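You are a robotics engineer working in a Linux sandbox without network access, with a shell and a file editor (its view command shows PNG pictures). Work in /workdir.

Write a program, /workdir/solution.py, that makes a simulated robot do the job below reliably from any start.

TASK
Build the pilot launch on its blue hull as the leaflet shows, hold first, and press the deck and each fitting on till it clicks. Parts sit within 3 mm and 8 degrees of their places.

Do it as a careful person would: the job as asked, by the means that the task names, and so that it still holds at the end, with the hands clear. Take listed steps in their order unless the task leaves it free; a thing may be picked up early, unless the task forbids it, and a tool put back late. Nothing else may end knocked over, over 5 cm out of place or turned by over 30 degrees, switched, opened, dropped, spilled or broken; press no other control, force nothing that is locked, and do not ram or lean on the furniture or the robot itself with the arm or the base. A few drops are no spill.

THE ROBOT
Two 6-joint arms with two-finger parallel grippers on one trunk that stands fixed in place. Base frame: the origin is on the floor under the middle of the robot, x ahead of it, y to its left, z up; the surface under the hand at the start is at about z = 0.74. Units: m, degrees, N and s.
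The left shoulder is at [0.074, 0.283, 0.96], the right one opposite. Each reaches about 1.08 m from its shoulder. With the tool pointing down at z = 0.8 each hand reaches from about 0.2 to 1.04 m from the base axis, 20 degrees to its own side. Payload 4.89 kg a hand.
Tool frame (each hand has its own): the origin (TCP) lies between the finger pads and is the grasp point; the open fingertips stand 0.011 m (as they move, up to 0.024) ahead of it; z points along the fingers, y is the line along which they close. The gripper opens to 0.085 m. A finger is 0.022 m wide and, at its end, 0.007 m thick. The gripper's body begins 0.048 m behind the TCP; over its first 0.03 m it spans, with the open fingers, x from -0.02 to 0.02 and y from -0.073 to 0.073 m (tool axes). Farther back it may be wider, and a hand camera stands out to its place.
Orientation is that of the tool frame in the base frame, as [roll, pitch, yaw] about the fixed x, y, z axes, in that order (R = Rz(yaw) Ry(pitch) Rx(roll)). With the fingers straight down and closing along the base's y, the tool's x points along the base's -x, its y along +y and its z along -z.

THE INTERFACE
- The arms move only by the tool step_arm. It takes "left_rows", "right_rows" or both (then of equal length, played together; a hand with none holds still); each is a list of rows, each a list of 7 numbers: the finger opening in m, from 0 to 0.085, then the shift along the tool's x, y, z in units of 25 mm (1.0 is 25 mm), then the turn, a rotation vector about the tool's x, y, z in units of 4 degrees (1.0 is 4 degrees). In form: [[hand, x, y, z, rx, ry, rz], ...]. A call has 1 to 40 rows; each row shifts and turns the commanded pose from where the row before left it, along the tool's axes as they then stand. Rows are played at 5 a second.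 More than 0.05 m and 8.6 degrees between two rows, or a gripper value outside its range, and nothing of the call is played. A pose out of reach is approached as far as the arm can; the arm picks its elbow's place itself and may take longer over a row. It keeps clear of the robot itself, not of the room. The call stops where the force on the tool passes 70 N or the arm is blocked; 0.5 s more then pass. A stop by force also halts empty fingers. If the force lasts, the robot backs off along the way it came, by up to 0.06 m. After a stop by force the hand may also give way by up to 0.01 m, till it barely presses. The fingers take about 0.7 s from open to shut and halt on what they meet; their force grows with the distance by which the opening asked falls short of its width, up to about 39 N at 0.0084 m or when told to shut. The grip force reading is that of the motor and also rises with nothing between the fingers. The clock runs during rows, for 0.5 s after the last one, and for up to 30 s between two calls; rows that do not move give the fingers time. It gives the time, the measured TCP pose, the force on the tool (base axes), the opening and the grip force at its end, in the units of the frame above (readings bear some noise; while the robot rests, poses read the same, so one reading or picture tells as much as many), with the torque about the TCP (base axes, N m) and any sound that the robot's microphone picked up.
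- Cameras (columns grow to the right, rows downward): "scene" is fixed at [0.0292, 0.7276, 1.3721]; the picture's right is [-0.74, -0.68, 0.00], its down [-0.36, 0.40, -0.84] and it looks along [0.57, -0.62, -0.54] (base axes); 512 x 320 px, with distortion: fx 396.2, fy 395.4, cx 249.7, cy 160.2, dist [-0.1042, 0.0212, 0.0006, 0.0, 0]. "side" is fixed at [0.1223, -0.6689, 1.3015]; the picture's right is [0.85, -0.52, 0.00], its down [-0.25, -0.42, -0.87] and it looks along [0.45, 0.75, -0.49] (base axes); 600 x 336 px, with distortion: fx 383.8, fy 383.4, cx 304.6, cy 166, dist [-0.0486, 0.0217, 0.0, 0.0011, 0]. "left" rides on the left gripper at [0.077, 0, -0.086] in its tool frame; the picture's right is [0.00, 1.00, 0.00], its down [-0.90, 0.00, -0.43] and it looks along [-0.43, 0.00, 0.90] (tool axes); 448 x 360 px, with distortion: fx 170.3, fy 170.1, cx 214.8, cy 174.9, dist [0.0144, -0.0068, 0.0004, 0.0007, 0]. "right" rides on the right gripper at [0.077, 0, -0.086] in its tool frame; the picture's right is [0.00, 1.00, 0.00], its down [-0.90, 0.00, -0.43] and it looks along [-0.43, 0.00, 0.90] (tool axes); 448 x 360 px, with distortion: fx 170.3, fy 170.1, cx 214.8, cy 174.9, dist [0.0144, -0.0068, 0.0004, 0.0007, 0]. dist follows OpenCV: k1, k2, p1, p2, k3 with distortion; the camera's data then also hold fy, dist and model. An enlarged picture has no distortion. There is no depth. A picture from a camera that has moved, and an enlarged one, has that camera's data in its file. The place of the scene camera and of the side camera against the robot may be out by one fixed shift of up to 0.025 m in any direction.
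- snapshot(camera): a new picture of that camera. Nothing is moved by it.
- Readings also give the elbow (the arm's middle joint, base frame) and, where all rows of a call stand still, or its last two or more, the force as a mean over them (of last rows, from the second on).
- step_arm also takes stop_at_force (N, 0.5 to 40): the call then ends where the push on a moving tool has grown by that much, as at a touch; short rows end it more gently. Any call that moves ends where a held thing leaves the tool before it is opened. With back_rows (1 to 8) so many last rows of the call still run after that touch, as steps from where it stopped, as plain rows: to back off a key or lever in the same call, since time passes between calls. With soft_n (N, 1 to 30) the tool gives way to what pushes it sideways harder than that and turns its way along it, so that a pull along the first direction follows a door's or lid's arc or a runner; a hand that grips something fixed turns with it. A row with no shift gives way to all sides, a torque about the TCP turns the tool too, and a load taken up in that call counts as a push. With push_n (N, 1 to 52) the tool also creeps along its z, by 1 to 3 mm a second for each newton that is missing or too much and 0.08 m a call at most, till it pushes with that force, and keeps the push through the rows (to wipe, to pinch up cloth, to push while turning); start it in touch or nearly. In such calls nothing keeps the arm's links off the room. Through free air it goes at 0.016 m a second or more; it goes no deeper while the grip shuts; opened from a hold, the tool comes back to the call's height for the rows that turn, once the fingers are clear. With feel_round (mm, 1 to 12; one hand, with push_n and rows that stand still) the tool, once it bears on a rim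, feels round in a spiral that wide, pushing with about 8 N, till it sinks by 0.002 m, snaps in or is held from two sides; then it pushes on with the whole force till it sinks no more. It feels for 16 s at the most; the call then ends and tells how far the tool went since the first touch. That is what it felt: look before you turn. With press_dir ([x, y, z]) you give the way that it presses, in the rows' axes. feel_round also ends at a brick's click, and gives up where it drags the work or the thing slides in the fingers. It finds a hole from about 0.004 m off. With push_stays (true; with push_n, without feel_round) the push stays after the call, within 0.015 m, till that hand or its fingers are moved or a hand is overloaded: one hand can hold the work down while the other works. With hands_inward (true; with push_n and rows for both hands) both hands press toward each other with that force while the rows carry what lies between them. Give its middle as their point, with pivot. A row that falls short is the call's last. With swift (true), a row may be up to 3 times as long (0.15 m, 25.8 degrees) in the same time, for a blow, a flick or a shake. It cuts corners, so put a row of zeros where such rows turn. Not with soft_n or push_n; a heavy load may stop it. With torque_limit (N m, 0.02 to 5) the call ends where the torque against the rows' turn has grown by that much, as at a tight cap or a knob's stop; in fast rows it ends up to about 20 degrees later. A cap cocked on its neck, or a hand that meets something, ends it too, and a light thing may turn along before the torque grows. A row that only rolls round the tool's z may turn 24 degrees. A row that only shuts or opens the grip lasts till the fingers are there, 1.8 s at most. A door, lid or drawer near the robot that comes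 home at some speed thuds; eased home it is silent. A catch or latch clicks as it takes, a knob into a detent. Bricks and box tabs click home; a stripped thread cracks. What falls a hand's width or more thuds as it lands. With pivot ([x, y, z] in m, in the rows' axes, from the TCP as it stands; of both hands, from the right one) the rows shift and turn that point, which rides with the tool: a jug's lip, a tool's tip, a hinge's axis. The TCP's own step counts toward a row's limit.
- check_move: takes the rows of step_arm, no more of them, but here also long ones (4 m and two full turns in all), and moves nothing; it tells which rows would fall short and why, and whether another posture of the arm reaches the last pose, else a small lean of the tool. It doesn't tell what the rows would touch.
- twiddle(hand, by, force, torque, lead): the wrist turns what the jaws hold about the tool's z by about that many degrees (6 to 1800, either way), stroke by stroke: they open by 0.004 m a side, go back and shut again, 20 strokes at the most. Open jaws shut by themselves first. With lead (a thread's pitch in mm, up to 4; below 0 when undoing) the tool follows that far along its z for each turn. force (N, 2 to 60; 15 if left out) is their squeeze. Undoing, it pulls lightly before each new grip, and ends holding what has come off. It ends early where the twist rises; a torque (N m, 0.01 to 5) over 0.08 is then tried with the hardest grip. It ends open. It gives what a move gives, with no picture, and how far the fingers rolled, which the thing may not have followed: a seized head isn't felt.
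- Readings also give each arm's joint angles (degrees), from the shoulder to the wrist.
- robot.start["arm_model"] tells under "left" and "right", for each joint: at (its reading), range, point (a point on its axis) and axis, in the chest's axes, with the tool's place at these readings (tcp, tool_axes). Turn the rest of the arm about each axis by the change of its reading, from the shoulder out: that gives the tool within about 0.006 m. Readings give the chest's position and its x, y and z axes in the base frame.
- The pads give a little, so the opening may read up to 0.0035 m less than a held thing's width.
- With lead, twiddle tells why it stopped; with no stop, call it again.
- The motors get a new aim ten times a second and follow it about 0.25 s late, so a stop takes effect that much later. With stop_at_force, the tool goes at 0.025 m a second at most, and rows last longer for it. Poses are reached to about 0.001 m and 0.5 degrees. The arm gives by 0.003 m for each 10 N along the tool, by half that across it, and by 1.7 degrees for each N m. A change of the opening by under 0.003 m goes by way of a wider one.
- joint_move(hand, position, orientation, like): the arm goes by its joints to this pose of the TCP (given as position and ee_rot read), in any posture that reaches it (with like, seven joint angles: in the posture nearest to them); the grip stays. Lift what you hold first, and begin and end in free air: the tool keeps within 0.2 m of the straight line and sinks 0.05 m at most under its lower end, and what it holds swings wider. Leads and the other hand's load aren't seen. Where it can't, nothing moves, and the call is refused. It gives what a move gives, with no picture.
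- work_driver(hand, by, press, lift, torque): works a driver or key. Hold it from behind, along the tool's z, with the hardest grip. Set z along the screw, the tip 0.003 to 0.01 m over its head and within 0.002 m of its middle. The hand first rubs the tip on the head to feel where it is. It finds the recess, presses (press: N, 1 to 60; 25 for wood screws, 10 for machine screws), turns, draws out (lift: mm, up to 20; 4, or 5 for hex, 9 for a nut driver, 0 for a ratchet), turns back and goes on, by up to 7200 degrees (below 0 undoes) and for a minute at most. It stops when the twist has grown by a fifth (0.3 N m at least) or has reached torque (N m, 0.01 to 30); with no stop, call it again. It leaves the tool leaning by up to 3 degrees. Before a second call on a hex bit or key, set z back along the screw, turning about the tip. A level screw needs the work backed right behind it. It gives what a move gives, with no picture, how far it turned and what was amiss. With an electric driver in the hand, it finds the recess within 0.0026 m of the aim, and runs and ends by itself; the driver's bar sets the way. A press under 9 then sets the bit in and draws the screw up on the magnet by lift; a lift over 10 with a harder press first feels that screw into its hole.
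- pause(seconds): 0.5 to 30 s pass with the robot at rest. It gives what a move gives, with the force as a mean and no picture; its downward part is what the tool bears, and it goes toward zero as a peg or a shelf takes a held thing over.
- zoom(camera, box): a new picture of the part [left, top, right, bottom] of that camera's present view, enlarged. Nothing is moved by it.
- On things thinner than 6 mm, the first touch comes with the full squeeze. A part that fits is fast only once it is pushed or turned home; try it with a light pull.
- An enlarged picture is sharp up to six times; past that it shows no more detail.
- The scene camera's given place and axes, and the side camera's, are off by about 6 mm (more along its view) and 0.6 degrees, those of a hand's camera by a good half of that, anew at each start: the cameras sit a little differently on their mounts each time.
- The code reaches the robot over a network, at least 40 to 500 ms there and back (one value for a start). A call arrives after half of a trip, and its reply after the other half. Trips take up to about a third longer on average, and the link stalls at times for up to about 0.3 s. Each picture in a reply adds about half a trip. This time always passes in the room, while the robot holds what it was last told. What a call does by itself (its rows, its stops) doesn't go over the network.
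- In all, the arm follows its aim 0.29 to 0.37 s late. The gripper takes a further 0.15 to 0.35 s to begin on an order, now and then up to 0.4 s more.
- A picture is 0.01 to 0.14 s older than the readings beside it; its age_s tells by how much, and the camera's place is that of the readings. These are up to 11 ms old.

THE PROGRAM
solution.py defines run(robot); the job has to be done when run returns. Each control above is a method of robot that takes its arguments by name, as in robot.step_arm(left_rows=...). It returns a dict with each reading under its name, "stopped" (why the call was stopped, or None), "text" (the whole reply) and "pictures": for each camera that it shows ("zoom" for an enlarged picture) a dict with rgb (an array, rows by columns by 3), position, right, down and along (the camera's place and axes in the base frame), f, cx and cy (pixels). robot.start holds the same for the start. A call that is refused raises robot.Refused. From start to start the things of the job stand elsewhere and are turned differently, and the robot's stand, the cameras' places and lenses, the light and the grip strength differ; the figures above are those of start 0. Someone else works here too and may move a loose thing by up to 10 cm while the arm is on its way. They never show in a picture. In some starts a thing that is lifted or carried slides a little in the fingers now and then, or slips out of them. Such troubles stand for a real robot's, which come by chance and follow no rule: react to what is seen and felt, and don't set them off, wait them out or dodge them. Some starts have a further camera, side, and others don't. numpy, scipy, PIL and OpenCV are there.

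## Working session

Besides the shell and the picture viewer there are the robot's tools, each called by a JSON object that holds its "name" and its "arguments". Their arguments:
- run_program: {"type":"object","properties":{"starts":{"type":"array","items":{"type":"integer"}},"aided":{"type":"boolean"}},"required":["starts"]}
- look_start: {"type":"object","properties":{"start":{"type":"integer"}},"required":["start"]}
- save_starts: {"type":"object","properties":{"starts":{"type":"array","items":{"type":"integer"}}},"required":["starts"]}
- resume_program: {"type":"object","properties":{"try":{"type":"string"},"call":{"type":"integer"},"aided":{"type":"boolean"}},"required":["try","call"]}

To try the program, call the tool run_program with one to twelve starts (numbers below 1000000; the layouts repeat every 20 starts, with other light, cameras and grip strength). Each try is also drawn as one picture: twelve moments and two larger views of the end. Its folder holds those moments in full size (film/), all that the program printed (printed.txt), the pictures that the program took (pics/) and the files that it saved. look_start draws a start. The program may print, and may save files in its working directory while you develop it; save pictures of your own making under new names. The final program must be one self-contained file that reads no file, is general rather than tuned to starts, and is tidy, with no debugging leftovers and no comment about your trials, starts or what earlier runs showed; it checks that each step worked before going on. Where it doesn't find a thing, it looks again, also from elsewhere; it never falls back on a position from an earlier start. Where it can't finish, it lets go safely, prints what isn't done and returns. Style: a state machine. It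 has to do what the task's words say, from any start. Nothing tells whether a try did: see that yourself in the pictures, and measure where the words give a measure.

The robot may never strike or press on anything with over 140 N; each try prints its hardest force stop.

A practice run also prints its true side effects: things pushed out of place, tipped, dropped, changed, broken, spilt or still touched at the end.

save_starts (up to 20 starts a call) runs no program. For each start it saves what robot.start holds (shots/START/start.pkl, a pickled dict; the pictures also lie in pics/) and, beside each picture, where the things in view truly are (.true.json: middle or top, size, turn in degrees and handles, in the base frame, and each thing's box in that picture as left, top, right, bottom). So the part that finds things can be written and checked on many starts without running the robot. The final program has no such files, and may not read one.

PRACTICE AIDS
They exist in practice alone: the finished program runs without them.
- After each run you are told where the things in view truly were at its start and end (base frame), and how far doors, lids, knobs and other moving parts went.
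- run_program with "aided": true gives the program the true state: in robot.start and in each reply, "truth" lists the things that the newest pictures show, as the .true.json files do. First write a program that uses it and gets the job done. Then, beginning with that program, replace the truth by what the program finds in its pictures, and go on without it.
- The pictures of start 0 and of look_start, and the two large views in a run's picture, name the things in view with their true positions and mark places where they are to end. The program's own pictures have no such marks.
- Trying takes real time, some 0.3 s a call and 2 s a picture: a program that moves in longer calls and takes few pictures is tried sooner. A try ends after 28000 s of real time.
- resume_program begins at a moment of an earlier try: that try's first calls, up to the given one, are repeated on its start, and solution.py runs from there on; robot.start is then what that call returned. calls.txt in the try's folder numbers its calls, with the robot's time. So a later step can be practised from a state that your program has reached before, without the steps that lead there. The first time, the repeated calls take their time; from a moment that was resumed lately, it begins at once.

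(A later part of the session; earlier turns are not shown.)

```bash
cd /workdir && cat src/k_plan.py src/h_room.py
```

```text
# ---------------------------------------------------------------- choosing arm and grip

PICK_PLAY, TIGHT_PLAY, RELEASE_PLAY = 0.010, 0.004, 0.007
STEEPEST_LEAN = -65


@dataclass(eq=False)
class Plan:
    """Which arm takes a thing, the tool's pose in the thing's frame and the width there, and where the thing goes."""
    arm: Arm
    thing: Thing
    hold: np.ndarray
    width: float
    goal: np.ndarray
    cost: float
    to_seat: bool
    play: float = PICK_PLAY


def hold_of(grip, yaw, lean):
    """Tool pose in a part's frame, with the lowest corner of the fingertips at the grip's lower limit."""
    middle = (grip.low + grip.high) / 2
    beyond = (middle - grip.low - 11 * abs(np.sin(np.radians(lean)))) / np.cos(np.radians(lean))
    return tool_at((grip.x * MM, 0, middle * MM), yaw, lean) @ pose((0, 0, beyond * MM - fingertip(grip.width * MM)))


def hold_once_shut(hold, tool, frame):
    """The hold on a part that stood at this pose as the fingers shut; their pads centre and square it."""
    shift = carry(frame, hold[:3, 3]) - tool[:3, 3]
    shift -= tool[:3, 1] * (shift @ tool[:3, 1])
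    return inverse(shifted(tool @ inverse(hold), shift)) @ tool


def alike(kind):
    """The turns about its own upright after which a part looks the same."""
    return [pose(yaw=yaw) for yaw in range(0, 360, kind.period or 15)]


def lookout(tool):
    """The pose from which the camera checks a place before the fingers go down to it."""
    return shifted(tool @ pose((0, 0, -0.05)), 0.025 * UP)


def awkwardness(arm, tool, gap, relief, grazing=np.inf):
    """What speaks against this tool pose: little reach, little room, a wrist far round; infinite if it can't be."""
    slack = min(arm.slack(tool), arm.slack(lookout(tool)))
    if slack < 0.006:
        return np.inf
    points = np.vstack([carry(tool, hand_cloud(round(gap / MM))), arm.forearm(tool)])
    room = (np.inf, grazing, 4, 2, 0.7, 0)[np.sum(relief.headroom(points) > 0.7 * MM)]
    across = max(0, -arm.side * tool[1, 3])
    return room + 80 * max(0, 0.04 - slack) + (arm.roll(tool) / 150) ** 2 + 3 * across


def pick_cost(arm, thing, hold, width, relief, play=PICK_PLAY):
    """What speaks against taking the thing so, also a hidden view of it, another way to go, or failures like it."""
    tool = thing.frame @ hold
    cost = awkwardness(arm, tool, width + play, relief, grazing=10 if play == TIGHT_PLAY else np.inf)
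    if cost < np.inf:
        sight = np.linspace((*tool[:2, 3], thing.bottom + 0.008), carry(lookout(tool), CAMERA[:3, 3]), 40)
        distance, angle = apart(arm.tool, lookout(tool))
        cost += 3 * np.sum(relief.headroom(sight)[[1, 3]] < 0) + 0.5 * (distance > 0.03 or angle > 10)
        cost += sum(4 * (apart(tool, failed)[0] < 0.005 and abs(tool[:3, 1] @ failed[:3, 1]) > 0.95)
                    for failed in thing.failed_picks)
    return cost


def lean_cost(lean):
    return (lean / 16) ** 2 + abs(lean) / 12


def plan_fitting(arms, thing, seat, relief):
    """The least awkward way for one arm to take an upright thing and put it on its seat, or None."""
    kind, best = thing.kind, Plan(*[None] * 5, cost=np.inf, to_seat=True)
    ways = [(lean_cost(lean) + 1.5 * (number > 0), hold_of(grip, yaw, lean), grip.width * MM)
            for lean in (0, 10, -10, 20, -20) for number, grip in enumerate(kind.grips)
            for yaw in (grip.angle, grip.angle + 180)[:1 + (kind.period == 360)]]
    for (cost, hold, width), arm in product(ways, arms):
        if cost >= best.cost:
            continue
        picking, spin = min(((pick_cost(arm, thing, spin @ hold, width, relief), spin) for spin in alike(kind)),
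                            key=by_cost)
        if cost + picking >= best.cost:
            continue
        placing, goal = min(((awkwardness(arm, seat @ other @ hold, width + RELEASE_PLAY, relief), seat @ other)
                             for other in alike(kind)), key=by_cost)
        if cost + picking + placing < best.cost:
            best = Plan(arm, thing, spin @ hold, width, goal @ inverse(spin), cost + picking + placing, True)
    return best if best.arm else None


def plan_pressing(arms, thing, relief):
    """The arm, tool pose and opening with which fingertips best press on a part at its seat, or None."""
    for x, gap, height in np.multiply(thing.kind.ledges or [(0, 0, thing.kind.shape.high[2] / MM)], MM):
        options = []
        for arm, yaw in product(arms, range(0, 360, 180 if gap else 45)):
            tool = thing.frame @ tool_at((x, 0, height + fingertip(gap)), yaw)
            distance, angle = apart(arm.tool, tool)
            options.append((awkwardness(arm, over(tool, 0.004), gap, relief) + 8 * distance + angle / 180, arm, tool))
        cost, arm, tool = min(options, key=by_cost)
        if cost < np.inf:
            return arm, tool, gap
    return None


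# ---------------------------------------------------------------- standing a part up on a free spot

@lru_cache(maxsize=None)
def square_lines(kind):
    """The directions that are square to a part's faces or to its round side."""
    lines = np.vstack([sign * spin[:3, :3].T for spin in alike(kind) for sign in (-1, 1)])
    return np.unique(lines.round(9) + 0.0, axis=0)


def hold_at(thing, tips):
    """The hold and width with the fingertips' middle at this pose, centred on the thing; None if it isn't sure."""
    x, y, z = carry(inverse(tips) @ thing.frame, cloud(thing.kind.shape)).T
    between, well_within = (y[(abs(x) < 0.010) & (-0.03 < z) & (z < depth)] for depth in (0, -0.004))
    if len(well_within) < 20 or z[abs(x) < 0.022].min() < -0.055:
        return None
    width = np.ptp(between)
    if not 0.005 < width < min(OPEN - PICK_PLAY, np.ptp(well_within) + MM):
        return None
    return inverse(thing.frame) @ tips @ pose((0, between.min() + width / 2, -fingertip(width))), width


def loose_holds(thing):
    """Ways to take a thing however it lies: what speaks against each, the hold and the width."""
    shape, grip = thing.kind.shape, thing.kind.grips[0]
    centre = carry(thing.frame, np.array([grip.x, 0, (grip.low + grip.high) / 2]) * MM)
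    centre[2] += max(0, thing.middle[2] - centre[2]) * (thing.frame[2, 2] < -0.7)
    for closing in square_lines(thing.kind) @ thing.frame[:3, :3].T:
        if abs(closing[2]) > 0.55:
            continue
        down = unit(closing * closing[2] - UP)
        plumb = np.column_stack([np.cross(closing, down), closing, down])
        for offset, lean, most in product((0, 7, -7, 14, -14), (-40, -25, -18, -10, 0, 10, 18, 25, 40), (8, 3, -2)):
            anchor, axes = centre + offset * MM * plumb[:, 0], plumb @ turn([0, -lean, 0])
            within = np.abs(carry(inverse(thing.frame), anchor) - shape.middle) < (shape.high - shape.low) / 2 - 2 * MM
            corner = 0.011 * abs(axes[2, 0]) + (grip.width * MM / 2 + 0.012) * abs(closing[2])
            depth = min(most * MM, (anchor[2] - corner - thing.bottom - 2 * MM) / -axes[2, 2])
            taken = within.all() and depth > -3 * MM and hold_at(thing, pose(anchor + depth * axes[:, 2], axes))
            if taken:
                yield lean_cost(lean) / 2 + abs(offset) / 5 + 8 * abs(closing[2]) + 200 * (0.008 - depth), *taken


def ways_down(kind, hold, width):
    """Poses over the origin in which a held part can be let go, each with what speaks against it."""
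    for up in square_lines(kind):
        x, y, z = up @ hold[:3, :3]
        lean = np.degrees(np.arctan2(-x, -z))
        if abs(y) > 0.05 or not STEEPEST_LEAN - 16 < lean < 45:
            continue
        tool = tool_at((0, 0, 0), 0, max(lean, STEEPEST_LEAN))
        frame = tool @ inverse(hold)
        points = carry(frame, kind.shape.corners)
        floor = points[:, 2].min()
        fall = max(0, floor + 1.5 * MM - carry(tool, hand_cloud(round((width + RELEASE_PLAY) / MM)))[:, 2].min())
        if fall < 0.004:
            turns_left = 1 - up[2] + (np.ptp(kind.shape.corners @ np.cross(up, UP)) > OPEN - PICK_PLAY)
            cost = 20 * turns_left + abs(lean) / 40 + max(0, STEEPEST_LEAN - lean) / 4 + 500 * fall
            yield cost, shifted(frame, (*-points.mean(0)[:2], fall - floor))


def free_spots(shape, relief, table, near):
    """Some places within the known stretch of table, the roomiest and nearest first."""
    planes = ConvexHull(table).equations
    low, high = table.min(0), table.max(0)
    spots = np.mgrid[low[0]:high[0]:0.015, low[1]:high[1]:0.015, TABLE:TABLE + 1].reshape(3, -1).T
    spots = spots[(spots[:, :2] @ planes[:, :2].T + planes[:, 2]).max(1) < -0.015]
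    room = ndimage.distance_transform_edt(relief.layers[2] < TABLE + MM)[relief.cells(spots)] * Relief.CELL
    cost = np.linalg.norm(spots[:, :2] - near, axis=1) - 8 * np.minimum(room, shape.radius + 0.05)
    chosen = []
    while len(chosen) < 12:
        chosen.append(spots[cost.argmin()])
        cost[np.linalg.norm(spots - chosen[-1], axis=1) < 0.04] = np.inf
    return chosen


def best_stand(arm, shape, hold, width, frame, relief, spots):
    """The least awkward goal on one of the spots for a part that is let go in this pose: its cost, and the goal."""
    best = np.inf, None
    for number, spot in enumerate(spots):
        if number / 3 < best[0]:
            for goal in (pose(spot, yaw=yaw) @ frame for yaw in range(0, 360, 30)):
                cost = number / 3 + awkwardness(arm, goal @ hold, width + RELEASE_PLAY, relief)
                if cost < best[0] and relief.headroom(carry(goal, cloud(shape)))[-1] > -MM:
                    best = cost, goal
    return best


def plan_relay(arms, thing, relief, spots):
    """The least awkward way to put a thing on a free spot, as nearly upright as one move allows; or None."""
    best = Plan(*[None] * 5, cost=np.inf, to_seat=False)
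    ways = sorted(((cost + turning + tightness, hold, width, play, frame) for cost, hold, width in loose_holds(thing)
                   for turning, frame in ways_down(thing.kind, hold, width)
                   for tightness, play in ((0, PICK_PLAY), (6, TIGHT_PLAY))), key=by_cost)
    for (cost, hold, width, play, frame), arm in product(ways, arms):
        picking = pick_cost(arm, thing, hold, width, relief, play) if cost + 1 < best.cost else np.inf
        if cost + picking + 1 < best.cost:
            placing, goal = best_stand(arm, thing.kind.shape, hold, width, frame, relief, spots)
            if cost + picking + placing < best.cost:
                best = Plan(arm, thing, hold, width, goal, cost + picking + placing, False, play)
    return best if best.arm else None


def plan_dragging(arms, thing, relief, choice):
    """For a hemmed-in thing: the arm, the pose of its shut fingertips on it, and a shift towards more room; or None.

    The choice is among the three best shifts.
    """
    points, shifts = carry(thing.frame, cloud(thing.kind.shape)), []
    for shift in (turn([0, 0, yaw]) @ (0.016, 0, 0) for yaw in range(0, 360, 30)):
        blocked = np.mean([relief.under(points + share * shift) > points[:, 2] + MM for share in (0.3, 0.6, 1)])
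        crowded = (relief.layers[-1][relief.cells(points + shift)] - thing.bottom).clip(0, 0.03).mean()
        falls = relief.under(points + shift).max() < thing.bottom - 0.01
        shifts.append((100 * blocked + 200 * crowded + 10 * falls, shift))
    _, shift = sorted(shifts, key=by_cost)[choice % 3]
    top, options = points[points[:, 2] > points[:, 2].max() - 1.5 * MM], []
    for arm, yaw, lean, offset in product(arms, range(0, 360, 30), (0, 15, -15), 0.005 * lattice(1, 1, 0)):
        place = np.append(top.mean(0)[:2], top[:, 2].max() + 0.011 * np.sin(np.radians(abs(lean)))) + offset
        tool = tool_at(place, yaw, lean) @ pose((0, 0, -fingertip(0)))
        cost = max(awkwardness(arm, shifted(tool, MM * UP + step), 0, relief, grazing=10) for step in (0, shift))
        options.append((cost + lean_cost(lean) + 300 * np.linalg.norm(offset), arm, tool))
    cost, arm, tool = min(options, key=by_cost)
    return (arm, tool, shift) if cost < np.inf else None


# ---------------------------------------------------------------- room to move

LEAFLET = Shape([Solid([(x, y, z) for x, z in ((-2, 0), (182, 265), (190, 265), (190, 0)) for y in (-222, 222)],
                       "any")], spacing=3)
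NO_LOAD = np.zeros((0, 3))


def spot_leaflet(pictures, hull):
    """Pose of the leaflet from its lower edge on the table behind the hull, or None."""
    cell = 0.004
    xs, ys = hull[0, 3] + np.arange(0, 0.4, cell), hull[1, 3] + np.arange(-0.5, 0.5, cell)
    grid = np.stack([*np.meshgrid(xs, ys, indexing="ij"), np.full((len(xs), len(ys)), TABLE)], -1)
    covered, seen = np.zeros((2, len(xs), len(ys)), np.float32)
    for colours in pictures:
        pixels, bare = colours.view.project(grid).astype(np.float32), np.isinf(colours.depths).astype(np.float32)
        covered += cv2.remap((1 - 2 * colours.known) * bare, pixels, None, cv2.INTER_LINEAR)
        seen += cv2.remap(bare, pixels, None, cv2.INTER_LINEAR)
    covered /= np.maximum(seen, 1)
    patch = np.stack(np.meshgrid(np.arange(-26, 27) * cell, np.arange(-68, 69) * cell, indexing="ij"), -1)
    best, found = 0.3, None
    for yaw in range(-20, 21):
        x, y = np.moveaxis(patch @ turn([0, 0, yaw])[:2, :2], -1, 0)
        edge = (abs(x) < 0.016) * (abs(y) < 0.26) * np.where((x > 0) & (abs(y) < 0.22), 1, -1)
        match = cv2.filter2D(covered, -1, (edge / abs(edge).sum()).astype(np.float32), borderType=cv2.BORDER_CONSTANT)
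        i, j = np.unravel_index(match.argmax(), match.shape)
        if match[i, j] > best:
            best, found = match[i, j], pose(grid[i, j], yaw=yaw)
    return found


@lru_cache(maxsize=None)
def cloud(shape):
    return np.vstack([shape.skin, shape.edges[:, :3]])


@lru_cache(maxsize=100)
def hand_cloud(gap_mm):
    points = np.vstack([part for solid in gripper_shape(gap_mm).solids
                        for part in (solid.edge_samples(3 * MM)[:, :3], solid.skin_samples(6 * MM)[0])])
    return points[(points[:, 2] > -0.13) | (np.arange(len(points)) % 5 == 0)]


class Relief:
    """The heights of all that stands on the table, widened by a few margins."""
    CELL, CORNER, SIZE = 0.002, np.array([0.1, -0.9]), np.array([650, 900])
    MARGINS = (0, 1, 2, 4, 7)

    def __init__(self, bodies):
        points = np.vstack([NO_LOAD, *[carry(frame, cloud(shape)) for shape, frame in bodies]])
        heights = np.full(self.SIZE, TABLE, np.float32)
        np.maximum.at(heights, self.cells(points), points[:, 2])
        self.layers = [cv2.dilate(heights, cv2.getStructuringElement(cv2.MORPH_ELLIPSE, (2 * margin + 1,) * 2))
                       for margin in self.MARGINS]

    def cells(self, points):
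        return tuple(((points[:, :2] - self.CORNER) / self.CELL).astype(int).clip(0, self.SIZE - 1).T)

    def under(self, points):
        """The height of what stands at each of these places."""
        return self.layers[1][self.cells(points)]

    def headroom(self, points):
        """How far these points are above everything, for each of the margins."""
        cells = self.cells(points)
        return np.array([(points[:, 2] - layer[cells]).min() for layer in self.layers])

    def landings(self, view, pixel, height):
        """The places along this pixel's ray that lie so high over the table or over something on it."""
        floors = TABLE + np.linspace(0.2, 0, 101)
        places = view.on_level(pixel, floors[:, None] + height)
        touching = floors < self.under(places) + MM
        return [*places[1:-1][touching[1:-1] & ~touching[:-2]], places[-1]]

    def safe_height(self, arm, tool, load):
        """The least height of this tool pose at which the hand, its load and the forearm pass over everything."""
        hand = hand_cloud(round(max(arm.gap, arm.opening) / MM))
        points = np.vstack([carry(tool, hand), carry(tool, load), arm.forearm(tool)])
        return tool[2, 3] - (points[:, 2] - self.layers[-1][self.cells(points)]).min() + 0.018

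    def raised(self, arm, tool, load):
        return shifted(tool, UP * max(0, self.safe_height(arm, tool, load) - tool[2, 3]))

    def route(self, arm, target, load, stride):
        """Poses that rise, cross over everything as low as is safe and come down on the target; None if none do."""
        routes = []
        for pull in (0, 0.12, 0.24):
            crossing = [arm.aim, *arm.path([target], stride)]
            if pull:
                halfway = crossing[len(crossing) // 2]
                inward = unit((arm.rest[:3, 3] - halfway[:3, 3]) * (1, 1, 0))
                crossing = [arm.aim, *arm.path([shifted(halfway, pull * inward), target], stride)]
            need = np.array([max(self.safe_height(arm, tool, load), tool[2, 3]) for tool in crossing])
            rows_off = np.abs(np.subtract.outer(*[np.arange(len(need))] * 2))
            heights = (need - 0.02 * (rows_off - 1).clip(0)).max(1)
            crossing = [shifted(tool, UP * (height - tool[2, 3])) for tool, height in zip(crossing, heights)]
            if min(arm.slack(tool) for tool in crossing[1:]) > 0:
                routes.append((heights.max() + pull / 3, crossing))
                if heights.max() < max(heights[0], heights[-1], TABLE + 0.2) + 0.03:
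                    break
        if not routes:
            return None
        crossing = min(routes, key=lambda route: route[0])[1]
        return [*arm.leg(arm.aim, crossing[0], stride), *crossing, crossing[-1], *arm.leg(crossing[-1], target, stride)]
```

```bash
cd /workdir && python3 summ.py runs/020_start2 runs/020_start5 runs/020_start9 | cut -c1-420
```

```text
== runs/020_start2 SKIP the deck wouldn't go in place / Not done, as the deck wouldn't go in place: bollard, bollard, bollard, bollard, winch, towing post, life raft, cabin, smoke stack, vent, wheelhouse, roof, radar dome, mast / sim 2575 s, cpu 701 s
  #80 trim weig l pin1.0 r(-0.1,0.4 0.84) g(0.2,-1.0 0.89) DROPPED trim weight [59 9 123] <lose_part> <sweep> <ex#97 1.00> NONE <ex#105 1.00> NONE <ex#113 1.00> FOUND[0.631 -0.003 0.793] up[-0.01 1.00 0.03]
  #121 trim weig l L25/63 RELAY w18 c11.3 pin1.6 r(-0.4,0.7 0.91) g(-0.5,-0.6 0.97) <set_down> <ex#139 1.00> FOUND[0.795 0.184 0.748] up[-1.00 -0.00 0.08]
  #147 trim weig l L18/65 RELAY w34 c7.3 pin0.1 r(0.6,0.2 0.71) g(-0.1,-1.0 0.74) <set_down> <ex#165 1.00> FOUND[0.810 -0.010 0.749] up[-1.00 0.03 0.01]
  #174 trim weig r L25/64 RELAY w34 c8.5 pin0.9 r(-1.3,-0.2 0.94) g(-0.3,0.5 0.87) <set_down> <ex#191 1.00> FOUND[0.811 -0.009 0.748] up[0.00 0.00 1.00]
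  #227 battery l pin0.7 r(0.2,-0.6 0.88) g(-0.0,-0.1 0.82) DROPPED battery [30 0 110] <lose_part> <sweep> <ex#244 0.89> FOUND[0.660 -0.034 0.786] up[0.00 -0.00 1.00] P t0.0 F1 [-0.2 -0.7 0.0]
  #261 motor l pin0.8 r(0.0,0.7 0.83) g(0.2,-0.3 0.91) DROPPED motor [-28 1 129] <lose_part> <sweep> <ex#277 0.36> FOUND[0.624 0.079 0.826] up[-0.00 0.00 1.00]
  #317 servo l pin0.7 r(-0.1,0.2 0.97) g(0.1,1.2 0.89) DROPPED servo [-78 1 125] <lose_part> <sweep> <ex#332 0.68> FOUND[0.637 0.067 0.786] up[0.22 0.98 -0.01] <drag> {drag:the force on the tool changed by as much} <ex#349 1.00> FOUND[0.644 0.067 0.787] up[0.34 0.94 0.00] <drag> {drag:the force on the tool changed by as much} <ex#366 1.00> FOUND[0.636 0.056 0.786] up[0.22 0.97 -0.00]
  #374 servo l L0/13 RELAY w27 c40.8 pin0.1 r(0.4,0.0 0.99) g(0.1,0.6 0.98) <set_down> <ex#391 1.00> FOUND[0.478 0.264 0.746] up[0.01 1.00 0.00]
  #399 servo l L25/65 RELAY w26 c6.4 pin0.5 r(-0.1,0.2 0.97) g(-0.1,1.0 0.97) <set_down> <ex#416 1.00> FOUND[0.478 0.274 0.753] up[-0.00 -0.00 1.00]
  #453 deck l pin1.7 r(0.0,-0.0 0.79) g(0.0,0.0 0.79) DROPPED deck [-71 -47 130] <lose_part> <sweep> <ex#468 0.74> FOUND[0.512 0.031 0.763] up[-0.00 0.00 -1.00] <drag> <ex#480 1.00> FOUND[0.512 0.031 0.764] up[-0.00 0.00 -1.00] <drag> <ex#494 1.00> NONE <sweep> <ex#507 0.65> FOUND[0.511 0.031 0.762] up[-0.00 0.00 -1.00] <drag> <ex#521 1.00> FOUND[0.512 0.031 0.764] up[-0.00 0.00 -1.00] <drag> <ex#534 1.00> FOUND[0.51
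== runs/020_start5 SKIP the radar dome wouldn't go in place / Not done: every part is in place, but a catch has popped and wouldn't click again. / sim 5674 s, cpu 633 s
  #80 trim weig l pin1.0 r(0.3,0.0 0.96) g(-0.5,0.5 0.98) THUD DROPPED trim weight [-8 63 126] <lose_part> <sweep> <ex#97 0.77> FOUND[0.852 0.151 0.748] up[0.00 -0.00 1.00]
  #105 trim weig l RELAY w18 c4.1 pin0.6 r(-0.2,0.6 1.00) g(-0.0,1.3 1.00) <set_down> <ex#122 1.00> FOUND[0.629 -0.074 0.748] up[-0.00 0.00 1.00]
  #163 battery l L10/10 pin0.1 r(-0.2,0.5 0.95) g(0.0,-0.0 0.88) DROPPED battery [-152 23 128] <lose_part> <sweep> <ex#179 0.72> FOUND[0.767 0.285 0.750] up[0.00 0.00 -1.00]
  #187 battery l L40/50 RELAY w56 c34.5 pin0.7 r(0.1,0.6 0.97) g(-0.7,-0.8 0.96) <set_down> <ex#203 1.00> FOUND[0.628 0.420 0.755] up[-0.00 -1.00 0.00]
  #211 battery l L25/65 RELAY w56 c5.7 pinGONE <sweep> <ex#218 0.90> FOUND[0.556 0.484 0.755] up[0.00 -1.00 0.00]
  #226 battery l L25/65 RELAY w56 c5.8 pin0.5 r(-0.3,-0.2 0.86) g(0.1,0.7 0.98) <set_down> <ex#243 1.00> FOUND[0.629 0.420 0.750] up[0.00 0.00 1.00]
  #279 motor l pin1.1 r(0.2,-0.0 0.88) g(-0.0,-0.2 0.94) {carry_over:the held thing left the tool; the comman} DROPPED motor [-173 -136 57] <lose_part> <sweep> <ex#294 0.63> FOUND[0.582 0.313 0.750] up[-0.00 0.00 1.00]
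  #327 servo l pin3.6 r(0.0,-0.1 0.98) g(-0.1,0.9 0.91) DROPPED servo [-77 -1 128] <lose_part> <sweep> <ex#342 0.73> FOUND[0.738 0.174 0.787] up[0.25 0.97 -0.00] <drag> {drag:the force on the tool changed by as much} <ex#359 1.00> FOUND[0.738 0.165 0.780] up[-0.22 0.03 -0.98] <drag> {drag:the force on the tool changed by as much} <ex#375 1.00> FOUND[0.741 0.173 0.787] up[0.15 0.99 -0.04] <drag> {drag:the force on the
  #433 servo l L2/14 RELAY w27 c41.1 pin0.4 r(0.4,0.1 0.76) g(-0.0,-0.0 0.72) <set_down> <ex#448 1.00> FOUND[0.552 0.326 0.747] up[-0.01 1.00 -0.01]
  #456 servo l L25/65 RELAY w26 c6.6 pin0.5 r(-0.2,0.1 1.00) g(0.1,1.3 0.89) <set_down> <ex#472 1.00> FOUND[0.551 0.314 0.754] up[0.00 0.00 1.00]
  #508 deck l pin0.9 r(0.1,-0.1 0.82) g(-0.0,-0.2 0.82) DROPPED deck [-40 -2 130] <lose_part> <sweep> <ex#523 0.67> FOUND[0.734 0.109 0.832] up[0.00 0.00 1.00]
  #531 deck l pin0.8 r(0.9,0.2 0.51) g(0.2,-0.3 0.48) sl0.0/0.92 | t9.7 F1 [0.3 0.4 9.7] <back_off> <set_aside> <set_down> <ex#553 1.00> FOUND[0.551 0.150 0.758] up[-0.00 -0.00 1.00]
  #581 bollard l pin0.6 r(-0.3,0.1 0.73) g(0.1,0.6 0.68) THUD DROPPED bollard [-147 -33 122] <lose_part> <sweep> <ex#596 0.68> FOUND[0.736 0.278 0.750] up[0.00 0.00 -1.00]
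  #604 bollard l L40/50 RELAY w13 c31.7 pin1.9 r(-2.1,-0.0 0.84) g(-0.4,0.2 0.74) <set_down> <ex#620 1.00> FOUND[0.569 0.127 0.747] up[0.99 -0.00 0.14]
  #628 bollard l L18/64 RELAY w16 c5.9 pin0.3 r(-0.1,0.0 0.65) g(-0.4,-0.2 0.57) <set_down> <ex#643 1.00> FOUND[0.568 0.121 0.750] up[0.00 0.00 1.00]
  #668 bollard l pin0.9 r(-0.1,-0.2 0.76) g(0.0,-0.8 0.72) DROPPED bollard [-146 35 124] <lose_part> <sweep> <ex#683 0.67> FOUND[0.788 0.256 0.821] up[0.00 0.00 1.00]
  #707 bollard l pin0.1 r(-0.2,0.2 0.73) g(0.0,-1.6 0.72) DROPPED bollard [125 -36 123] <lose_part> <sweep> <ex#723 0.76> FOUND[0.730 -0.017 0.817] up[0.99 -0.00 0.12]
  #734 bollard l L7/0 RELAY w20 c27.5 pin0.1 r(0.2,0.0 0.83) g(-0.1,0.6 0.81) <set_down> <ex#751 1.00> FOUND[0.567 0.190 0.748] up[0.99 -0.00 0.11]
  #759 bollard l L18/65 RELAY w16 c5.8 pin0.6 r(-0.4,0.2 0.73) g(-0.8,0.5 0.72) <set_down> <ex#776 1.00> FOUND[0.569 0.195 0.750] up[0.00 0.00 1.00]
  #800 bollard l L10/10 pin0.4 r(0.0,0.2 0.83) g(-0.1,-0.3 0.79) DROPPED bollard [97 -3 134] <lose_part> <sweep> <ex#816 0.58> FOUND[0.709 0.028 0.820] up[0.00 0.00 1.00]
  #825 bollard l L10/10 RELAY w16 c3.4 pin0.2 r(0.1,0.0 0.81) g(-0.2,-0.3 0.83) <set_down> <ex#842 1.00> FOUND[0.568 0.120 0.750] up[0.00 0.00 1.00]
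  #850 bollard l L10/10 pin0.5 r(0.0,-0.0 0.82) g(-0.0,0.1 0.78) {carry_over:the held thing left the tool; the comman} <lose_part> <sweep> <ex#865 0.72> FOUND[0.604 0.095 0.750] up[0.00 0.00 1.00]
  #889 winch r pin0.8 r(0.3,-0.0 0.86) g(0.4,1.2 0.88) DROPPED winch [169 10 120] <lose_part> <sweep> <ex#905 0.58> FOUND[0.874 -0.187 0.753] up[0.00 -0.00 1.00]
  #931 towing po l pin1.0 r(0.4,-0.0 0.76) g(-0.1,0.3 0.78) DROPPED towing post [-130 -0 131] <lose_part> <sweep> <ex#947 0.58> FOUND[0.732 0.172 0.833] up[0.00 0.00 1.00]
  #973 life raft r L20/20 pin2.0 r(-0.0,0.0 0.97) g(-0.2,0.0 0.97) DROPPED life raft [139 20 147] <lose_part> <sweep> <ex#989 1.00> NONE <ex#998 1.00> NONE <ex#1007 1.00> NONE <sweep> <ex#1022 1.00> NONE <sweep> <ex#1037 0.34> NONE <ex#1046 0.34> NONE <ex#1054 0.34> NONE <ex#1063 1.00> NONE <sweep> <ex#1078 0.53> FOUND[1.035 -0.233 0.748] up[-0.99 0.01 0.10]
  #1086 life raft r L40/44 RELAY w32 c8.7 pin0.4 r(0.3,-0.3 0.99) g(-0.8,0.6 0.96) <set_down> <ex#1101 1.00> FOUND[0.598 -0.073 0.753] up[-0.00 -0.00 1.00]
  #1133 cabin l pin0.8 r(-0.2,0.1 0.88) g(-0.0,-0.6 0.88) DROPPED cabin [44 -13 132] <lose_part> <sweep> <ex#1148 1.00> NONE <ex#1156 1.00> NONE <ex#1164 1.00> NONE <ex#1172 1.00> NONE <ex#1181 1.00> NONE <sweep> <ex#1196 0.57> FOUND[0.514 -0.004 0.756] up[-0.00 -0.00 1.00]
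  #1229 smoke sta r L10/10 pin1.6 r(0.5,0.1 1.00) g(-0.2,-0.9 0.99) THUD DROPPED smoke stack [-14 -2 165] <lose_part> <sweep> <ex#1246 0.38> FOUND[0.923 0.163 0.757] up[-0.00 -0.00 1.00]
  #1278 vent r L10/10 pin0.3 r(0.1,-0.1 1.00) g(-0.0,-0.3 0.93) DROPPED vent [12 1 162] <lose_part> <sweep> <ex#1295 0.89> FOUND[0.758 0.077 0.858] up[0.80 0.00 0.60]
  #1303 vent l L0/53 RELAY w18 c3.6 pin0.1 r(0.2,0.2 0.90) g(-0.3,1.2 0.84) <set_down> <ex#1318 1.00> FOUND[0.583 0.000 0.751] up[0.00 0.00 1.00]
  #1351 wheelhous r pin0.8 r(0.0,0.1 0.97) g(-0.1,0.5 0.91) DROPPED wheelhouse [51 -3 175] <lose_part> <sweep> <ex#1368 0.62> FOUND[0.640 0.066 0.756] up[0.00 0.00 -1.00]
  #1376 wheelhous l L25/65 RELAY w46 c24.7 pin0.3 r(-0.2,0.0 0.90) g(-0.0,-0.1 0.90) <set_down> <ex#1392 1.00> FOUND[0.581 -0.001 0.766] up[1.00 -0.00 0.00]
  #1401 wheelhous l L25/65 RELAY w46 c5.1 pin0.2 r(-1.3,-0.2 0.78) g(0.1,0.5 0.76) <set_down> <ex#1419 1.00> FOUND[0.589 0.011 0.756] up[0.00 0.00 1.00]
  #1453 roof r pin0.6 r(0.1,0.1 0.84) g(-0.0,-0.6 0.83) DROPPED roof [107 30 181] <lose_part> <sweep> <ex#1468 0.81> FOUND[0.845 -0.078 0.765] up[0.00 -1.00 0.00]
  #1476 roof r L10/10 RELAY w17 c22.4 pin0.6 r(0.7,-0.1 0.88) g(0.4,0.6 0.39) <set_down> <ex#1492 1.00> FOUND[0.599 -0.021 0.749] up[-0.00 0.00 -1.00]
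  #1501 roof l L25/65 RELAY w61 c25.4 pin0.1 r(0.5,-0.7 0.46) g(-0.4,-0.0 0.53) <set_down> <ex#1516 1.00> FOUND[0.580 -0.004 0.765] up[-0.03 1.00 -0.00]
  #1525 roof l L25/65 RELAY w61 c7.3 pin0.9 r(0.1,0.6 0.55) g(0.8,0.9 0.59) <set_down> <ex#1542 1.00> FOUND[0.582 0.001 0.749] up[-0.00 -0.00 1.00]
  #1573 radar dom r pin0.3 r(-0.0,-0.1 0.95) g(0.0,0.6 0.98) DROPPED radar dome [65 1 194] <lose_part> <sweep> <ex#1590 0.85> FOUND[0.914 0.062 0.753] up[0.00 0.00 1.00]
  #1598 radar dom l L10/10 pin0.2 r(-0.3,-0.0 0.86) g(-0.2,0.1 0.88) sl0.0/0.81 | t11.1 F2 [0.1 0.5 11.1] <back_off> <set_aside> <set_down> <ex#1618 1.00> FOUND[0.584 -0.001 0.753] up[0.00 0.00 1.00]
  #1626 radar dom l pin0.2 r(0.1,0.1 0.96) g(-0.0,0.0 0.98) sl0.0/0.87 | t11.5 F2 [0.6 -0.3 11.5] <back_off> <set_aside> <set_down> <ex#1648 1.00> FOUND[0.583 0.001 0.753] up[0.00 0.00 1.00]
  #1656 radar dom l pin0.2 r(0.2,-0.1 0.97) g(-0.0,-0.9 0.97) sl0.0/0.85 | t11.1 F2 [0.1 0.4 11.1] <back_off> <set_aside> <set_down> <ex#1676 1.00> FOUND[0.583 0.000 0.753] up[0.00 0.00 1.00]
  #1684 radar dom l pin0.3 r(0.0,-0.2 0.98) g(-0.1,-1.0 0.98) sl0.0/0.86 | t10.7 F1 [0.0 -0.7 10.7] <back_off> <set_aside> <set_down> <ex#1706 1.00> FOUND[0.583 0.001 0.753] up[0.00 0.00 1.00]
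  #1714 radar dom l pin0.2 r(0.2,0.1 0.97) g(0.1,-1.0 0.96) sl0.0/0.85 | t11.4 F1 [0.1 0.0 11.4] <back_off> <set_aside> <set_down> <ex#1736 1.00> FOUND[0.583 0.001 0.753] up[0.00 0.00 1.00]
  #1744 radar dom l pin0.1 r(0.2,-0.0 0.96) g(-0.0,0.3 0.97) sl0.0/0.87 | t11.0 F1 [-0.1 -0.2 11.0] <back_off> <set_aside> <set_down> <ex#1766 1.00> FOUND[0.583 0.000 0.753] up[0.00 0.00 1.00]
  #1774 radar dom l pin0.2 r(0.2,0.0 0.96) g(-0.0,0.9 0.97) sl0.0/0.84 | t11.2 F1 [-0.1 -0.3 11.2] <back_off> <set_aside> <set_down> <ex#1796 1.00> FOUND[0.583 0.001 0.753] up[0.00 0.00 1.00]
  #1804 radar dom l pin0.2 r(-0.1,0.1 0.96) g(0.0,-0.2 0.98) sl0.0/0.87 | t10.9 F1 [0.1 -0.2 10.9] <back_off> <set_aside> <set_down> <ex#1826 1.00> FOUND[0.583 0.000 0.753] up[0.00 0.00 1.00]
  #1834 radar dom l pin0.4 r(-0.1,-0.1 0.98) g(-0.0,-0.1 0.97) sl0.0/0.83 | POP t11.1 F1 [0.7 -0.3 11.1] <back_off> <set_aside> <set_down> <ex#1855 1.00> FOUND[0.585 0.000 0.753] up[0.00 0.00 1.00]
  #1863 radar dom l pin0.2 r(-0.1,0.1 0.96) g(0.0,-0.0 0.96) sl0.0/0.85 | t11.0 F2 [-0.3 -0.1 11.0] <back_off> <set_aside> <set_down> <ex#1885 1.00> FOUND[0.583 0.001 0.753] up[0.00 0.00 1.00]
  #1893 radar dom l pin0.2 r(0.3,-0.1 0.96) g(0.0,0.3 0.97) sl0.0/0.87 | t11.4 F1 [-0.6 0.1 11.4] <back_off> <set_aside> <set_down> <ex#1915 1.00> FOUND[0.583 0.002 0.753] up[0.00 0.00 1.00]
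  #1923 radar dom l pin0.2 r(0.2,0.2 0.98) g(-0.1,0.2 0.98) sl0.0/0.90 | t10.9 F1 [-0.2 -0.3 10.9] <back_off> <set_aside> <set_down> <ex#1944 1.00> FOUND[0.584 -0.001 0.753] up[0.00 0.00 1.00]
  #1952 radar dom l pin0.2 r(0.3,-0.1 0.96) g(0.1,0.1 0.98) sl0.0/0.86 | t11.0 F1 [1.0 0.3 11.0] <back_off> <set_aside> <set_down> <ex#1972 1.00> FOUND[0.583 0.001 0.753] up[0.00 0.00 1.00]
  #1980 radar dom l pin0.1 r(0.1,-0.2 0.97) g(-0.1,0.1 0.97) sl0.0/0.86 | t11.0 F1 [-0.3 -0.2 11.0] <back_off> <set_aside> <set_down> <ex#2002 1.00> FOUND[0.584 -0.000 0.753] up[0.00 0.00 1.00]
  #2010 radar dom l pin0.1 r(0.4,0.3 0.96) g(-0.1,0.0 0.96) sl0.0/0.83 | t11.0 F1 [1.0 -1.0 11.0] <back_off> <set_aside> <set_down> <ex#2030 1.00> FOUND[0.584 0.000 0.753] up[0.00 0.00 1.00]
  #2038 radar dom l pin0.2 r(0.0,-0.1 0.98) g(-0.1,0.2 0.98) sl0.0/0.89 | t11.3 F1 [0.1 0.5 11.3] <back_off> <set_aside> <set_down> <ex#2060 1.00> FOUND[0.583 0.000 0.753] up[0.00 0.00 1.00]
  #2068 radar dom l pin0.1 r(0.1,0.3 0.98) g(-0.2,2.0 0.95) sl0.0/0.82 | t11.0 F2 [0.6 -0.8 11.0] <back_off> <set_aside> <set_down> <ex#2088 1.00> FOUND[0.582 -0.000 0.753] up[0.00 0.00 1.00] SKIP the radar dome wouldn't go in place
  #2096 mast l POP,POP pin0.8 r(-0.2,-0.2 0.71) g(0.1,-0.7 0.76) SNAP DROPPED mast [35 14 196] <lose_part> <sweep> <ex#2111 0.56> FOUND[0.898 0.059 0.746] up[0.99 -0.00 -0.11]
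  #2119 mast l L10/4 RELAY w15 c24.2 pin0.2 r(-0.0,-0.3 0.80) g(-0.3,0.3 0.77) <set_down> <ex#2135 1.00> FOUND[0.578 0.104 0.746] up[0.99 -0.00 -0.12]
  #2143 mast r L18/65 RELAY w15 c10.5 pin0.4 r(0.9,-0.1 0.76) g(-0.3,0.1 0.78) <set_down> <ex#2161 1.00> FOUND[0.602 -0.112 0.768] up[0.00 0.00 1.00]
  #2169 mast l pin0.1 r(0.1,0.0 0.72) g(-0.1,0.7 0.72) sl0.0/0.73 | F1 [0.1 -0.1 6.8] SNAP P SNAP t1.8 F1 [-0.4 -0.4 1.8] <press_again> roof t1.6 t0.4 t0.6 t0.6 F2 [-0.3 -0.4 0.6] <press_again> NOWAY F0  <press_again> cabin t0.6 t0.6 t0.6 t0.5 F2 [-0.8 -1.1 0.5] <press_again> deck t0.2 t0.2 t0.0 t0.1 F1 [-0.4 0.0 0.1] <press_again> mast t0.5 t0.7 t0.4 t0.3 F2 [0.4 0.2 0.3] <press_again> roof t0.5 t0.4 t0.4 t0.4 F2 [0
== runs/020_start9 SKIP the motor wasn't found / SKIP the servo wouldn't go in place / The pilot launch is built. / sim 4852 s, cpu 657 s
  #80 trim weig l pin1.1 r(0.5,0.3 0.96) g(-0.3,0.8 0.98) DROPPED trim weight [-11 60 124] <lose_part> <sweep> <ex#96 0.52> FOUND[0.867 0.014 0.748] up[-1.00 -0.01 0.04] <ex#104 0.36> <ex#104 1.00> <ex#104 1.00> <ex#104 1.00> <ex#104 1.00> <ex#104 1.00> <sweep> <ex#109 0.39> FOUND[0.904 -0.040 0.757] up[0.00 -0.00 1.00]
  #118 trim weig l L10/8 RELAY w34 c22.2 pin0.7 r(0.3,-0.1 0.92) g(-0.0,-0.3 0.97) <set_down> <ex#136 1.00> FOUND[0.618 0.228 0.748] up[-0.00 0.00 1.00]
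  #168 battery l pin0.8 r(-0.1,0.1 0.84) g(0.1,0.4 0.91) DROPPED battery [-64 -0 128] <lose_part> <sweep> <ex#183 0.72> FOUND[0.712 0.066 0.807] up[0.67 0.21 0.71]
  #191 battery l L28/18 RELAY w30 c9.2 pin0.3 {reach_down:the force on the tool changed by as much} <miss_pick>
  #205 battery l L22/25 RELAY w30 c9.5 pin0.1 r(-0.2,0.0 0.99) g(0.1,-0.4 0.98) <set_down> <ex#221 1.00> FOUND[0.633 0.244 0.750] up[0.00 0.00 1.00]
  #229 battery l pin0.4 r(-1.0,-3.8 0.15) <miss_pick>
  #236 battery l L20/20 pinGONE <sweep> <ex#243 0.92> FOUND[0.578 0.286 0.750] up[-0.00 0.00 1.00]
  #278 motor l pin0.1 r(0.0,0.5 0.68) g(0.0,-1.1 0.75) DROPPED motor [-26 -2 118] <lose_part> <sweep> <ex#293 0.37> NONE <ex#301 1.00> NONE <ex#309 1.00> NONE <ex#318 1.00> NONE <ex#327 1.00> NONE <ex#336 1.00> NONE <ex#345 1.00> NONE <sweep> <sweep> <sweep> <sweep> <ex#376 0.40> NONE <ex#385 0.36> NONE <sweep> <ex#400 0.35> NONE <sweep> <ex#413 0.35> NONE <sweep> <sweep> SKIP the motor wasn't found
  #432 servo l pin1.0 r(0.0,0.1 0.99) g(-0.0,0.1 0.93) DROPPED servo [-78 1 127] <lose_part> <sweep> <ex#448 1.00> FOUND[0.681 0.069 0.815] up[-0.89 0.45 0.05]
  #456 servo l L3/27 RELAY w27 c39.6 pin0.5 r(0.4,0.5 0.94) g(-0.3,0.4 0.88) <set_down> <ex#472 1.00> FOUND[0.589 0.255 0.753] up[-1.00 -0.00 -0.00]
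  #480 servo l L25/65 RELAY w14 c5.2 pin0.2 r(-0.4,-0.0 1.00) g(-0.2,-0.5 0.98) <set_down> <ex#495 1.00> FOUND[0.587 0.244 0.753] up[0.00 0.00 1.00]
  #503 servo l pin0.1 r(-0.3,0.1 1.00) g(0.1,0.1 0.95) sl0.0/0.81 | t11.7 F1 [0.4 -0.8 11.7] <back_off> <set_aside> <set_down> <ex#524 1.00> FOUND[0.587 0.243 0.754] up[0.00 -0.00 1.00]
  #532 servo l pin0.2 r(-0.0,0.1 0.99) g(0.1,0.6 0.97) sl0.0/0.83 | t12.4 F1 [0.2 0.4 12.4] <back_off> <set_aside> <set_down> <ex#552 1.00> FOUND[0.588 0.244 0.754] up[-0.00 0.00 1.00]
  #560 servo l pin0.2 r(-0.0,0.4 0.99) g(-0.2,-0.6 0.93) sl0.0/0.83 | t12.4 F1 [0.4 -1.0 12.4] <back_off> <set_aside> <set_down> <ex#582 1.00> FOUND[0.588 0.244 0.754] up[0.00 0.00 1.00]
  #590 servo l pin0.4 r(0.2,-0.1 1.00) g(0.1,0.3 0.93) sl0.0/0.79 | t11.1 F3 [1.2 0.4 11.1] <back_off> <set_aside> <set_down> <ex#612 1.00> FOUND[0.587 0.244 0.754] up[0.00 0.00 1.00]
  #620 servo l pin0.2 r(0.1,0.2 0.98) g(-0.1,-0.8 0.92) sl0.0/0.81 | t11.5 F1 [0.7 0.3 11.5] <back_off> <set_aside> <set_down> <ex#642 1.00> FOUND[0.588 0.244 0.754] up[0.00 0.00 1.00]
  #650 servo l pin0.2 r(0.0,0.0 0.99) g(-0.0,1.0 0.95) sl0.0/0.79 | t10.1 F5 [1.2 -1.0 10.1] <back_off> <set_aside> <set_down> <ex#672 1.00> FOUND[0.588 0.244 0.753] up[0.00 0.00 1.00]
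  #680 servo l pin0.1 r(-0.2,-0.0 0.99) g(0.1,-0.4 0.92) sl0.0/0.81 | t10.8 F1 [1.7 0.1 10.8] <back_off> <set_aside> <set_down> <ex#701 1.00> FOUND[0.587 0.244 0.754] up[-0.00 -0.00 1.00]
  #709 servo l pin0.3 r(-0.3,0.1 0.99) g(0.2,-0.1 0.96) sl0.0/0.80 | t11.6 F1 [0.8 0.3 11.6] <back_off> <set_aside> <set_down> <ex#731 1.00> FOUND[0.589 0.244 0.754] up[0.00 -0.00 1.00]
  #739 servo l pin0.3 r(0.0,0.0 0.99) g(-0.5,-0.2 0.95) sl0.0/0.78 | t10.6 F2 [1.4 0.3 10.6] <back_off> <set_aside> {carry_over:the held thing left the tool; the comman} <lose_part> <sweep> <ex#761 0.92> FOUND[0.601 0.208 0.747] up[-0.01 1.00 -0.01]
  #769 servo l L10/65 RELAY w26 c9.2 pin0.1 r(-0.2,-0.1 0.97) g(-0.1,-0.1 0.93) <set_down> <ex#784 1.00> FOUND[0.596 0.248 0.754] up[0.00 0.00 1.00]
  #792 servo l pin0.4 r(-0.1,-0.1 0.99) g(0.1,-0.0 0.89) sl0.0/0.82 | t10.1 F1 [0.1 0.1 10.1] <back_off> <set_aside> <set_down> <ex#812 1.00> FOUND[0.588 0.243 0.754] up[0.00 0.00 1.00]
  #820 servo l pin0.2 r(-0.3,-0.1 0.99) g(-0.1,-0.5 0.95) sl0.0/0.81 | t16.2 F2 [-0.1 -0.3 16.2] <back_off> <set_aside> <set_down> <ex#840 1.00> FOUND[0.587 0.243 0.754] up[-0.00 -0.00 1.00]
  #848 servo l pin0.1 r(-0.0,0.3 0.99) g(0.1,-0.0 0.90) sl0.0/0.83 | t16.3 F1 [0.5 -1.1 16.3] <back_off> <set_aside> <set_down> <ex#867 1.00> FOUND[0.587 0.244 0.754] up[-0.00 0.00 1.00]
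  #875 servo l pin0.3 r(-0.1,0.3 1.00) g(-0.0,-0.9 0.93) sl0.0/0.78 | t15.2 F1 [0.7 -0.1 15.2] <back_off> <set_aside> <set_down> <ex#897 1.00> FOUND[0.587 0.244 0.754] up[-0.00 -0.00 1.00]
  #905 servo l pin0.2 r(-0.1,0.3 0.98) g(-0.1,-0.5 0.92) sl0.0/0.79 | t15.6 F2 [-0.5 0.0 15.6] <back_off> <set_aside> <set_down> <ex#926 1.00> FOUND[0.586 0.243 0.754] up[-0.00 -0.00 1.00] SKIP the servo wouldn't go in place
  #934 deck l pin0.2 r(-0.0,0.1 0.82) g(-0.0,-0.0 0.82) DROPPED deck [-43 0 129] <lose_part> <sweep> <ex#949 0.63> FOUND[0.697 0.004 0.832] up[0.00 0.00 1.00]
  #957 deck l pin0.4 r(0.5,0.5 0.47) g(0.0,1.2 0.45) {carry_over:the held thing left the tool; the comman} <lose_part> <sweep> <ex#972 0.58> FOUND[0.693 -0.005 0.830] up[-0.00 0.00 1.00]
  #1021 bollard l pin0.6 r(-0.1,0.1 0.78) g(-0.1,-0.2 0.70) DROPPED bollard [-145 -35 123] <lose_part> <sweep> <ex#1036 0.69> FOUND[0.635 0.208 0.750] up[0.00 -0.00 -1.00]
  #1044 bollard l L25/65 RELAY w13 c27.1 pin0.2 r(-0.8,0.1 0.81) g(-0.1,-0.2 0.79) <set_down> <ex#1060 1.00> FOUND[0.529 0.008 0.747] up[1.00 0.00 0.10]
  #1068 bollard l L18/65 RELAY w16 c6.5 pin0.1 r(0.0,0.3 0.71) g(-1.7,-0.4 0.70) <set_down> <ex#1085 1.00> FOUND[0.527 0.006 0.750] up[0.00 0.00 1.00]
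  #1117 bollard l pin0.5 r(-0.3,-0.0 0.78) g(-0.1,0.2 0.83) DROPPED bollard [-149 34 123] <lose_part> <sweep> <ex#1133 0.66> FOUND[0.737 0.154 0.817] up[0.99 -0.00 0.11]
  #1141 bollard l L18/65 RELAY w16 c6.4 pin0.2 r(-0.2,0.0 0.69) g(-0.3,-0.7 0.75) <set_down> <ex#1158 1.00> FOUND[0.513 0.079 0.750] up[0.00 0.00 1.00]
  #1182 bollard r pin0.9 r(-0.2,-0.3 0.81) g(0.0,0.9 0.76) DROPPED bollard [125 -32 124] <lose_part> <sweep> <ex#1199 0.72> FOUND[0.681 -0.118 0.817] up[0.99 0.00 0.11]
  #1207 bollard l L6/0 RELAY w20 c25.7 pin0.3 r(-0.0,-0.0 0.75) g(-0.2,0.7 0.81) <set_down> <ex#1225 1.00> FOUND[0.511 0.076 0.747] up[1.00 -0.00 0.10]
  #1233 bollard l L18/65 RELAY w16 c6.2 pin0.3 r(0.4,-0.1 0.67) g(-1.3,-0.8 0.75) <set_down> <ex#1249 1.00> FOUND[0.514 0.080 0.750] up[0.00 0.00 1.00]
  #1282 bollard r pin0.5 r(-0.1,0.2 0.78) g(0.2,-0.3 0.75) DROPPED bollard [127 36 122] <lose_part> <sweep> <ex#1298 0.48> FOUND[0.746 -0.134 0.822] up[0.41 0.00 0.91]
  #1306 bollard r L10/14 RELAY w16 c2.5 pin0.2 r(0.1,-0.2 0.85) g(0.3,-0.6 0.80) <set_down> <ex#1321 1.00> FOUND[0.528 0.005 0.750] up[0.00 0.00 1.00]
  #1355 winch r pin1.2 r(0.1,-0.2 0.82) g(-0.0,0.5 0.78) DROPPED winch [165 0 132] <lose_part> <sweep> <ex#1370 0.44> FOUND[0.717 -0.198 0.749] up[-0.99 0.00 -0.12]
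  #1378 winch r L40/57 RELAY w30 c14.6 pin1.2 <drag> <ex#1380 1.00> FOUND[0.717 -0.198 0.749] up[-0.99 -0.01 -0.13]
  #1388 winch r L40/57 RELAY w30 c14.7 pin1.0 r(-2.2,0.1 0.90) g(-0.8,-1.5 0.88) <set_down> <ex#1406 1.00> FOUND[0.528 0.002 0.753] up[0.00 0.00 1.00]
  #1441 towing po r pin1.5 r(-0.3,0.1 0.76) g(0.0,-0.7 0.72) THUD DROPPED towing post [-14 74 125] <lose_part> <sweep> <ex#1457 0.67> FOUND[0.789 -0.003 0.753] up[0.00 -0.00 1.00]
  #1469 towing po r L10/10 RELAY w20 c7.1 pin0.5 r(3.5,-4.4 0.00) <miss_pick>
  #1477 towing po l L10/10 RELAY w20 c9.2 pin0.5 r(-0.0,-0.1 0.78) g(-0.1,0.2 0.74) <set_down> <ex#1494 1.00> FOUND[0.529 0.004 0.753] up[0.00 0.00 1.00]
  #1526 life raft l L10/10 pin0.5 r(0.2,0.2 0.96) g(0.2,1.8 0.93) DROPPED life raft [-68 -11 159] <lose_part> <sweep> <ex#1541 0.52> FOUND[0.572 -0.131 0.748] up[-1.00 -0.01 0.08]
  #1550 life raft l L10/65 RELAY w32 c11.5 pin0.9 r(0.3,0.4 0.92) g(-0.4,0.5 0.83) <set_down> <ex#1569 1.00> FOUND[0.527 0.011 0.753] up[0.00 -0.00 1.00]
  #1603 cabin r pin0.4 r(0.2,-0.0 0.85) g(0.0,-1.9 0.84) DROPPED cabin [47 -20 129] <lose_part> <sweep> <ex#1619 0.89> FOUND[0.567 -0.081 0.756] up[-0.00 -0.00 -1.00]
  #1627 cabin l L25/65 RELAY w54 c24.9 pin0.5 r(0.2,-0.6 0.74) g(0.0,0.3 0.72) <set_down> <ex#1644 1.00> FOUND[0.522 -0.008 0.784] up[-1.00 -0.01 0.00]
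  #1653 cabin l L25/65 RELAY w54 c5.0 pin0.3 r(-0.1,-0.0 0.82) g(-0.3,-0.7 0.79) <set_down> <ex#1669 1.00> FOUND[0.528 0.029 0.756] up[0.00 0.00 1.00]
  #1704 smoke sta r L20/20 pin0.4 r(-0.0,-0.1 0.99) g(-0.1,-0.8 0.94) DROPPED smoke stack [-10 75 139] <lose_part> <sweep> <ex#1720 0.54> FOUND[0.814 0.016 0.753] up[1.00 -0.00 0.01]
  #1732 smoke sta l L23/65 RELAY w26 c19.7 pin0.2 r(0.0,0.3 0.90) g(0.3,-0.1 0.91) <set_down> <ex#1748 1.00> FOUND[0.527 0.001 0.757] up[0.00 0.00 1.00]
  #1781 vent r L10/10 pin1.5 r(0.4,-0.2 0.94) g(0.1,0.7 0.89) THUD DROPPED vent [88 45 157] <lose_part> <sweep> <ex#1797 0.76> FOUND[0.776 -0.131 0.759] up[0.00 0.00 1.00]
  #1805 vent r L10/10 RELAY w18 c5.7 pin0.3 r(0.0,0.0 0.99) g(-0.3,0.2 1.00) <set_down> <ex#1822 1.00> FOUND[0.527 0.003 0.751] up[0.00 0.00 1.00]
  #1858 wheelhous r pin1.7 r(0.2,-0.1 0.83) g(0.1,-0.1 0.86) DROPPED wheelhouse [53 2 172] <lose_part> <sweep> <ex#1873 0.48> FOUND[0.728 -0.057 0.864] up[-0.02 -0.18 0.98]
  #1881 wheelhous l L1/10 RELAY w52 c4.6 pin0.3 r(-0.1,-0.1 0.93) g(0.1,-0.0 0.94) <set_down> <ex#1898 1.00> FOUND[0.534 0.014 0.756] up[-0.00 0.00 1.00]
  #1932 roof r pin0.5 r(-0.2,-0.5 0.78) g(-0.0,0.5 0.76) DROPPED roof [55 1 177] <lose_part> <sweep> <ex#1947 0.70> FOUND[0.711 -0.066 0.882] up[-0.00 -0.00 1.00]
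  #1977 radar dom r pin1.0 r(-0.0,-0.2 0.96) g(0.0,-0.1 1.00) DROPPED radar dome [93 28 194] <lose_part> <sweep> <ex#1992 0.82> FOUND[0.827 -0.180 0.749] up[0.00 0.00 1.00]
  #2024 mast r pin0.9 r(-0.3,-0.5 0.71) g(0.0,0.2 0.72) THUD DROPPED mast [37 -0 204] <lose_part> <sweep> <ex#2039 0.51> FOUND[0.614 -0.136 0.746] up[0.99 0.00 -0.10]
  #2047 mast l L0/6 RELAY w15 c22.1 pin0.3 r(0.0,0.1 0.87) g(-0.4,-0.3 0.79) <set_down> <ex#2065 1.00> FOUND[0.524 0.004 0.746] up[0.99 0.00 -0.12]
  #2073 mast r L18/65 RELAY w15 c10.2 pin0.2 r(-0.2,-0.2 0.74) g(0.1,-1.9 0.69) <set_down> <ex#2091 1.00> FOUND[0.524 0.010 0.769] up[0.00 0.00 1.00]
```

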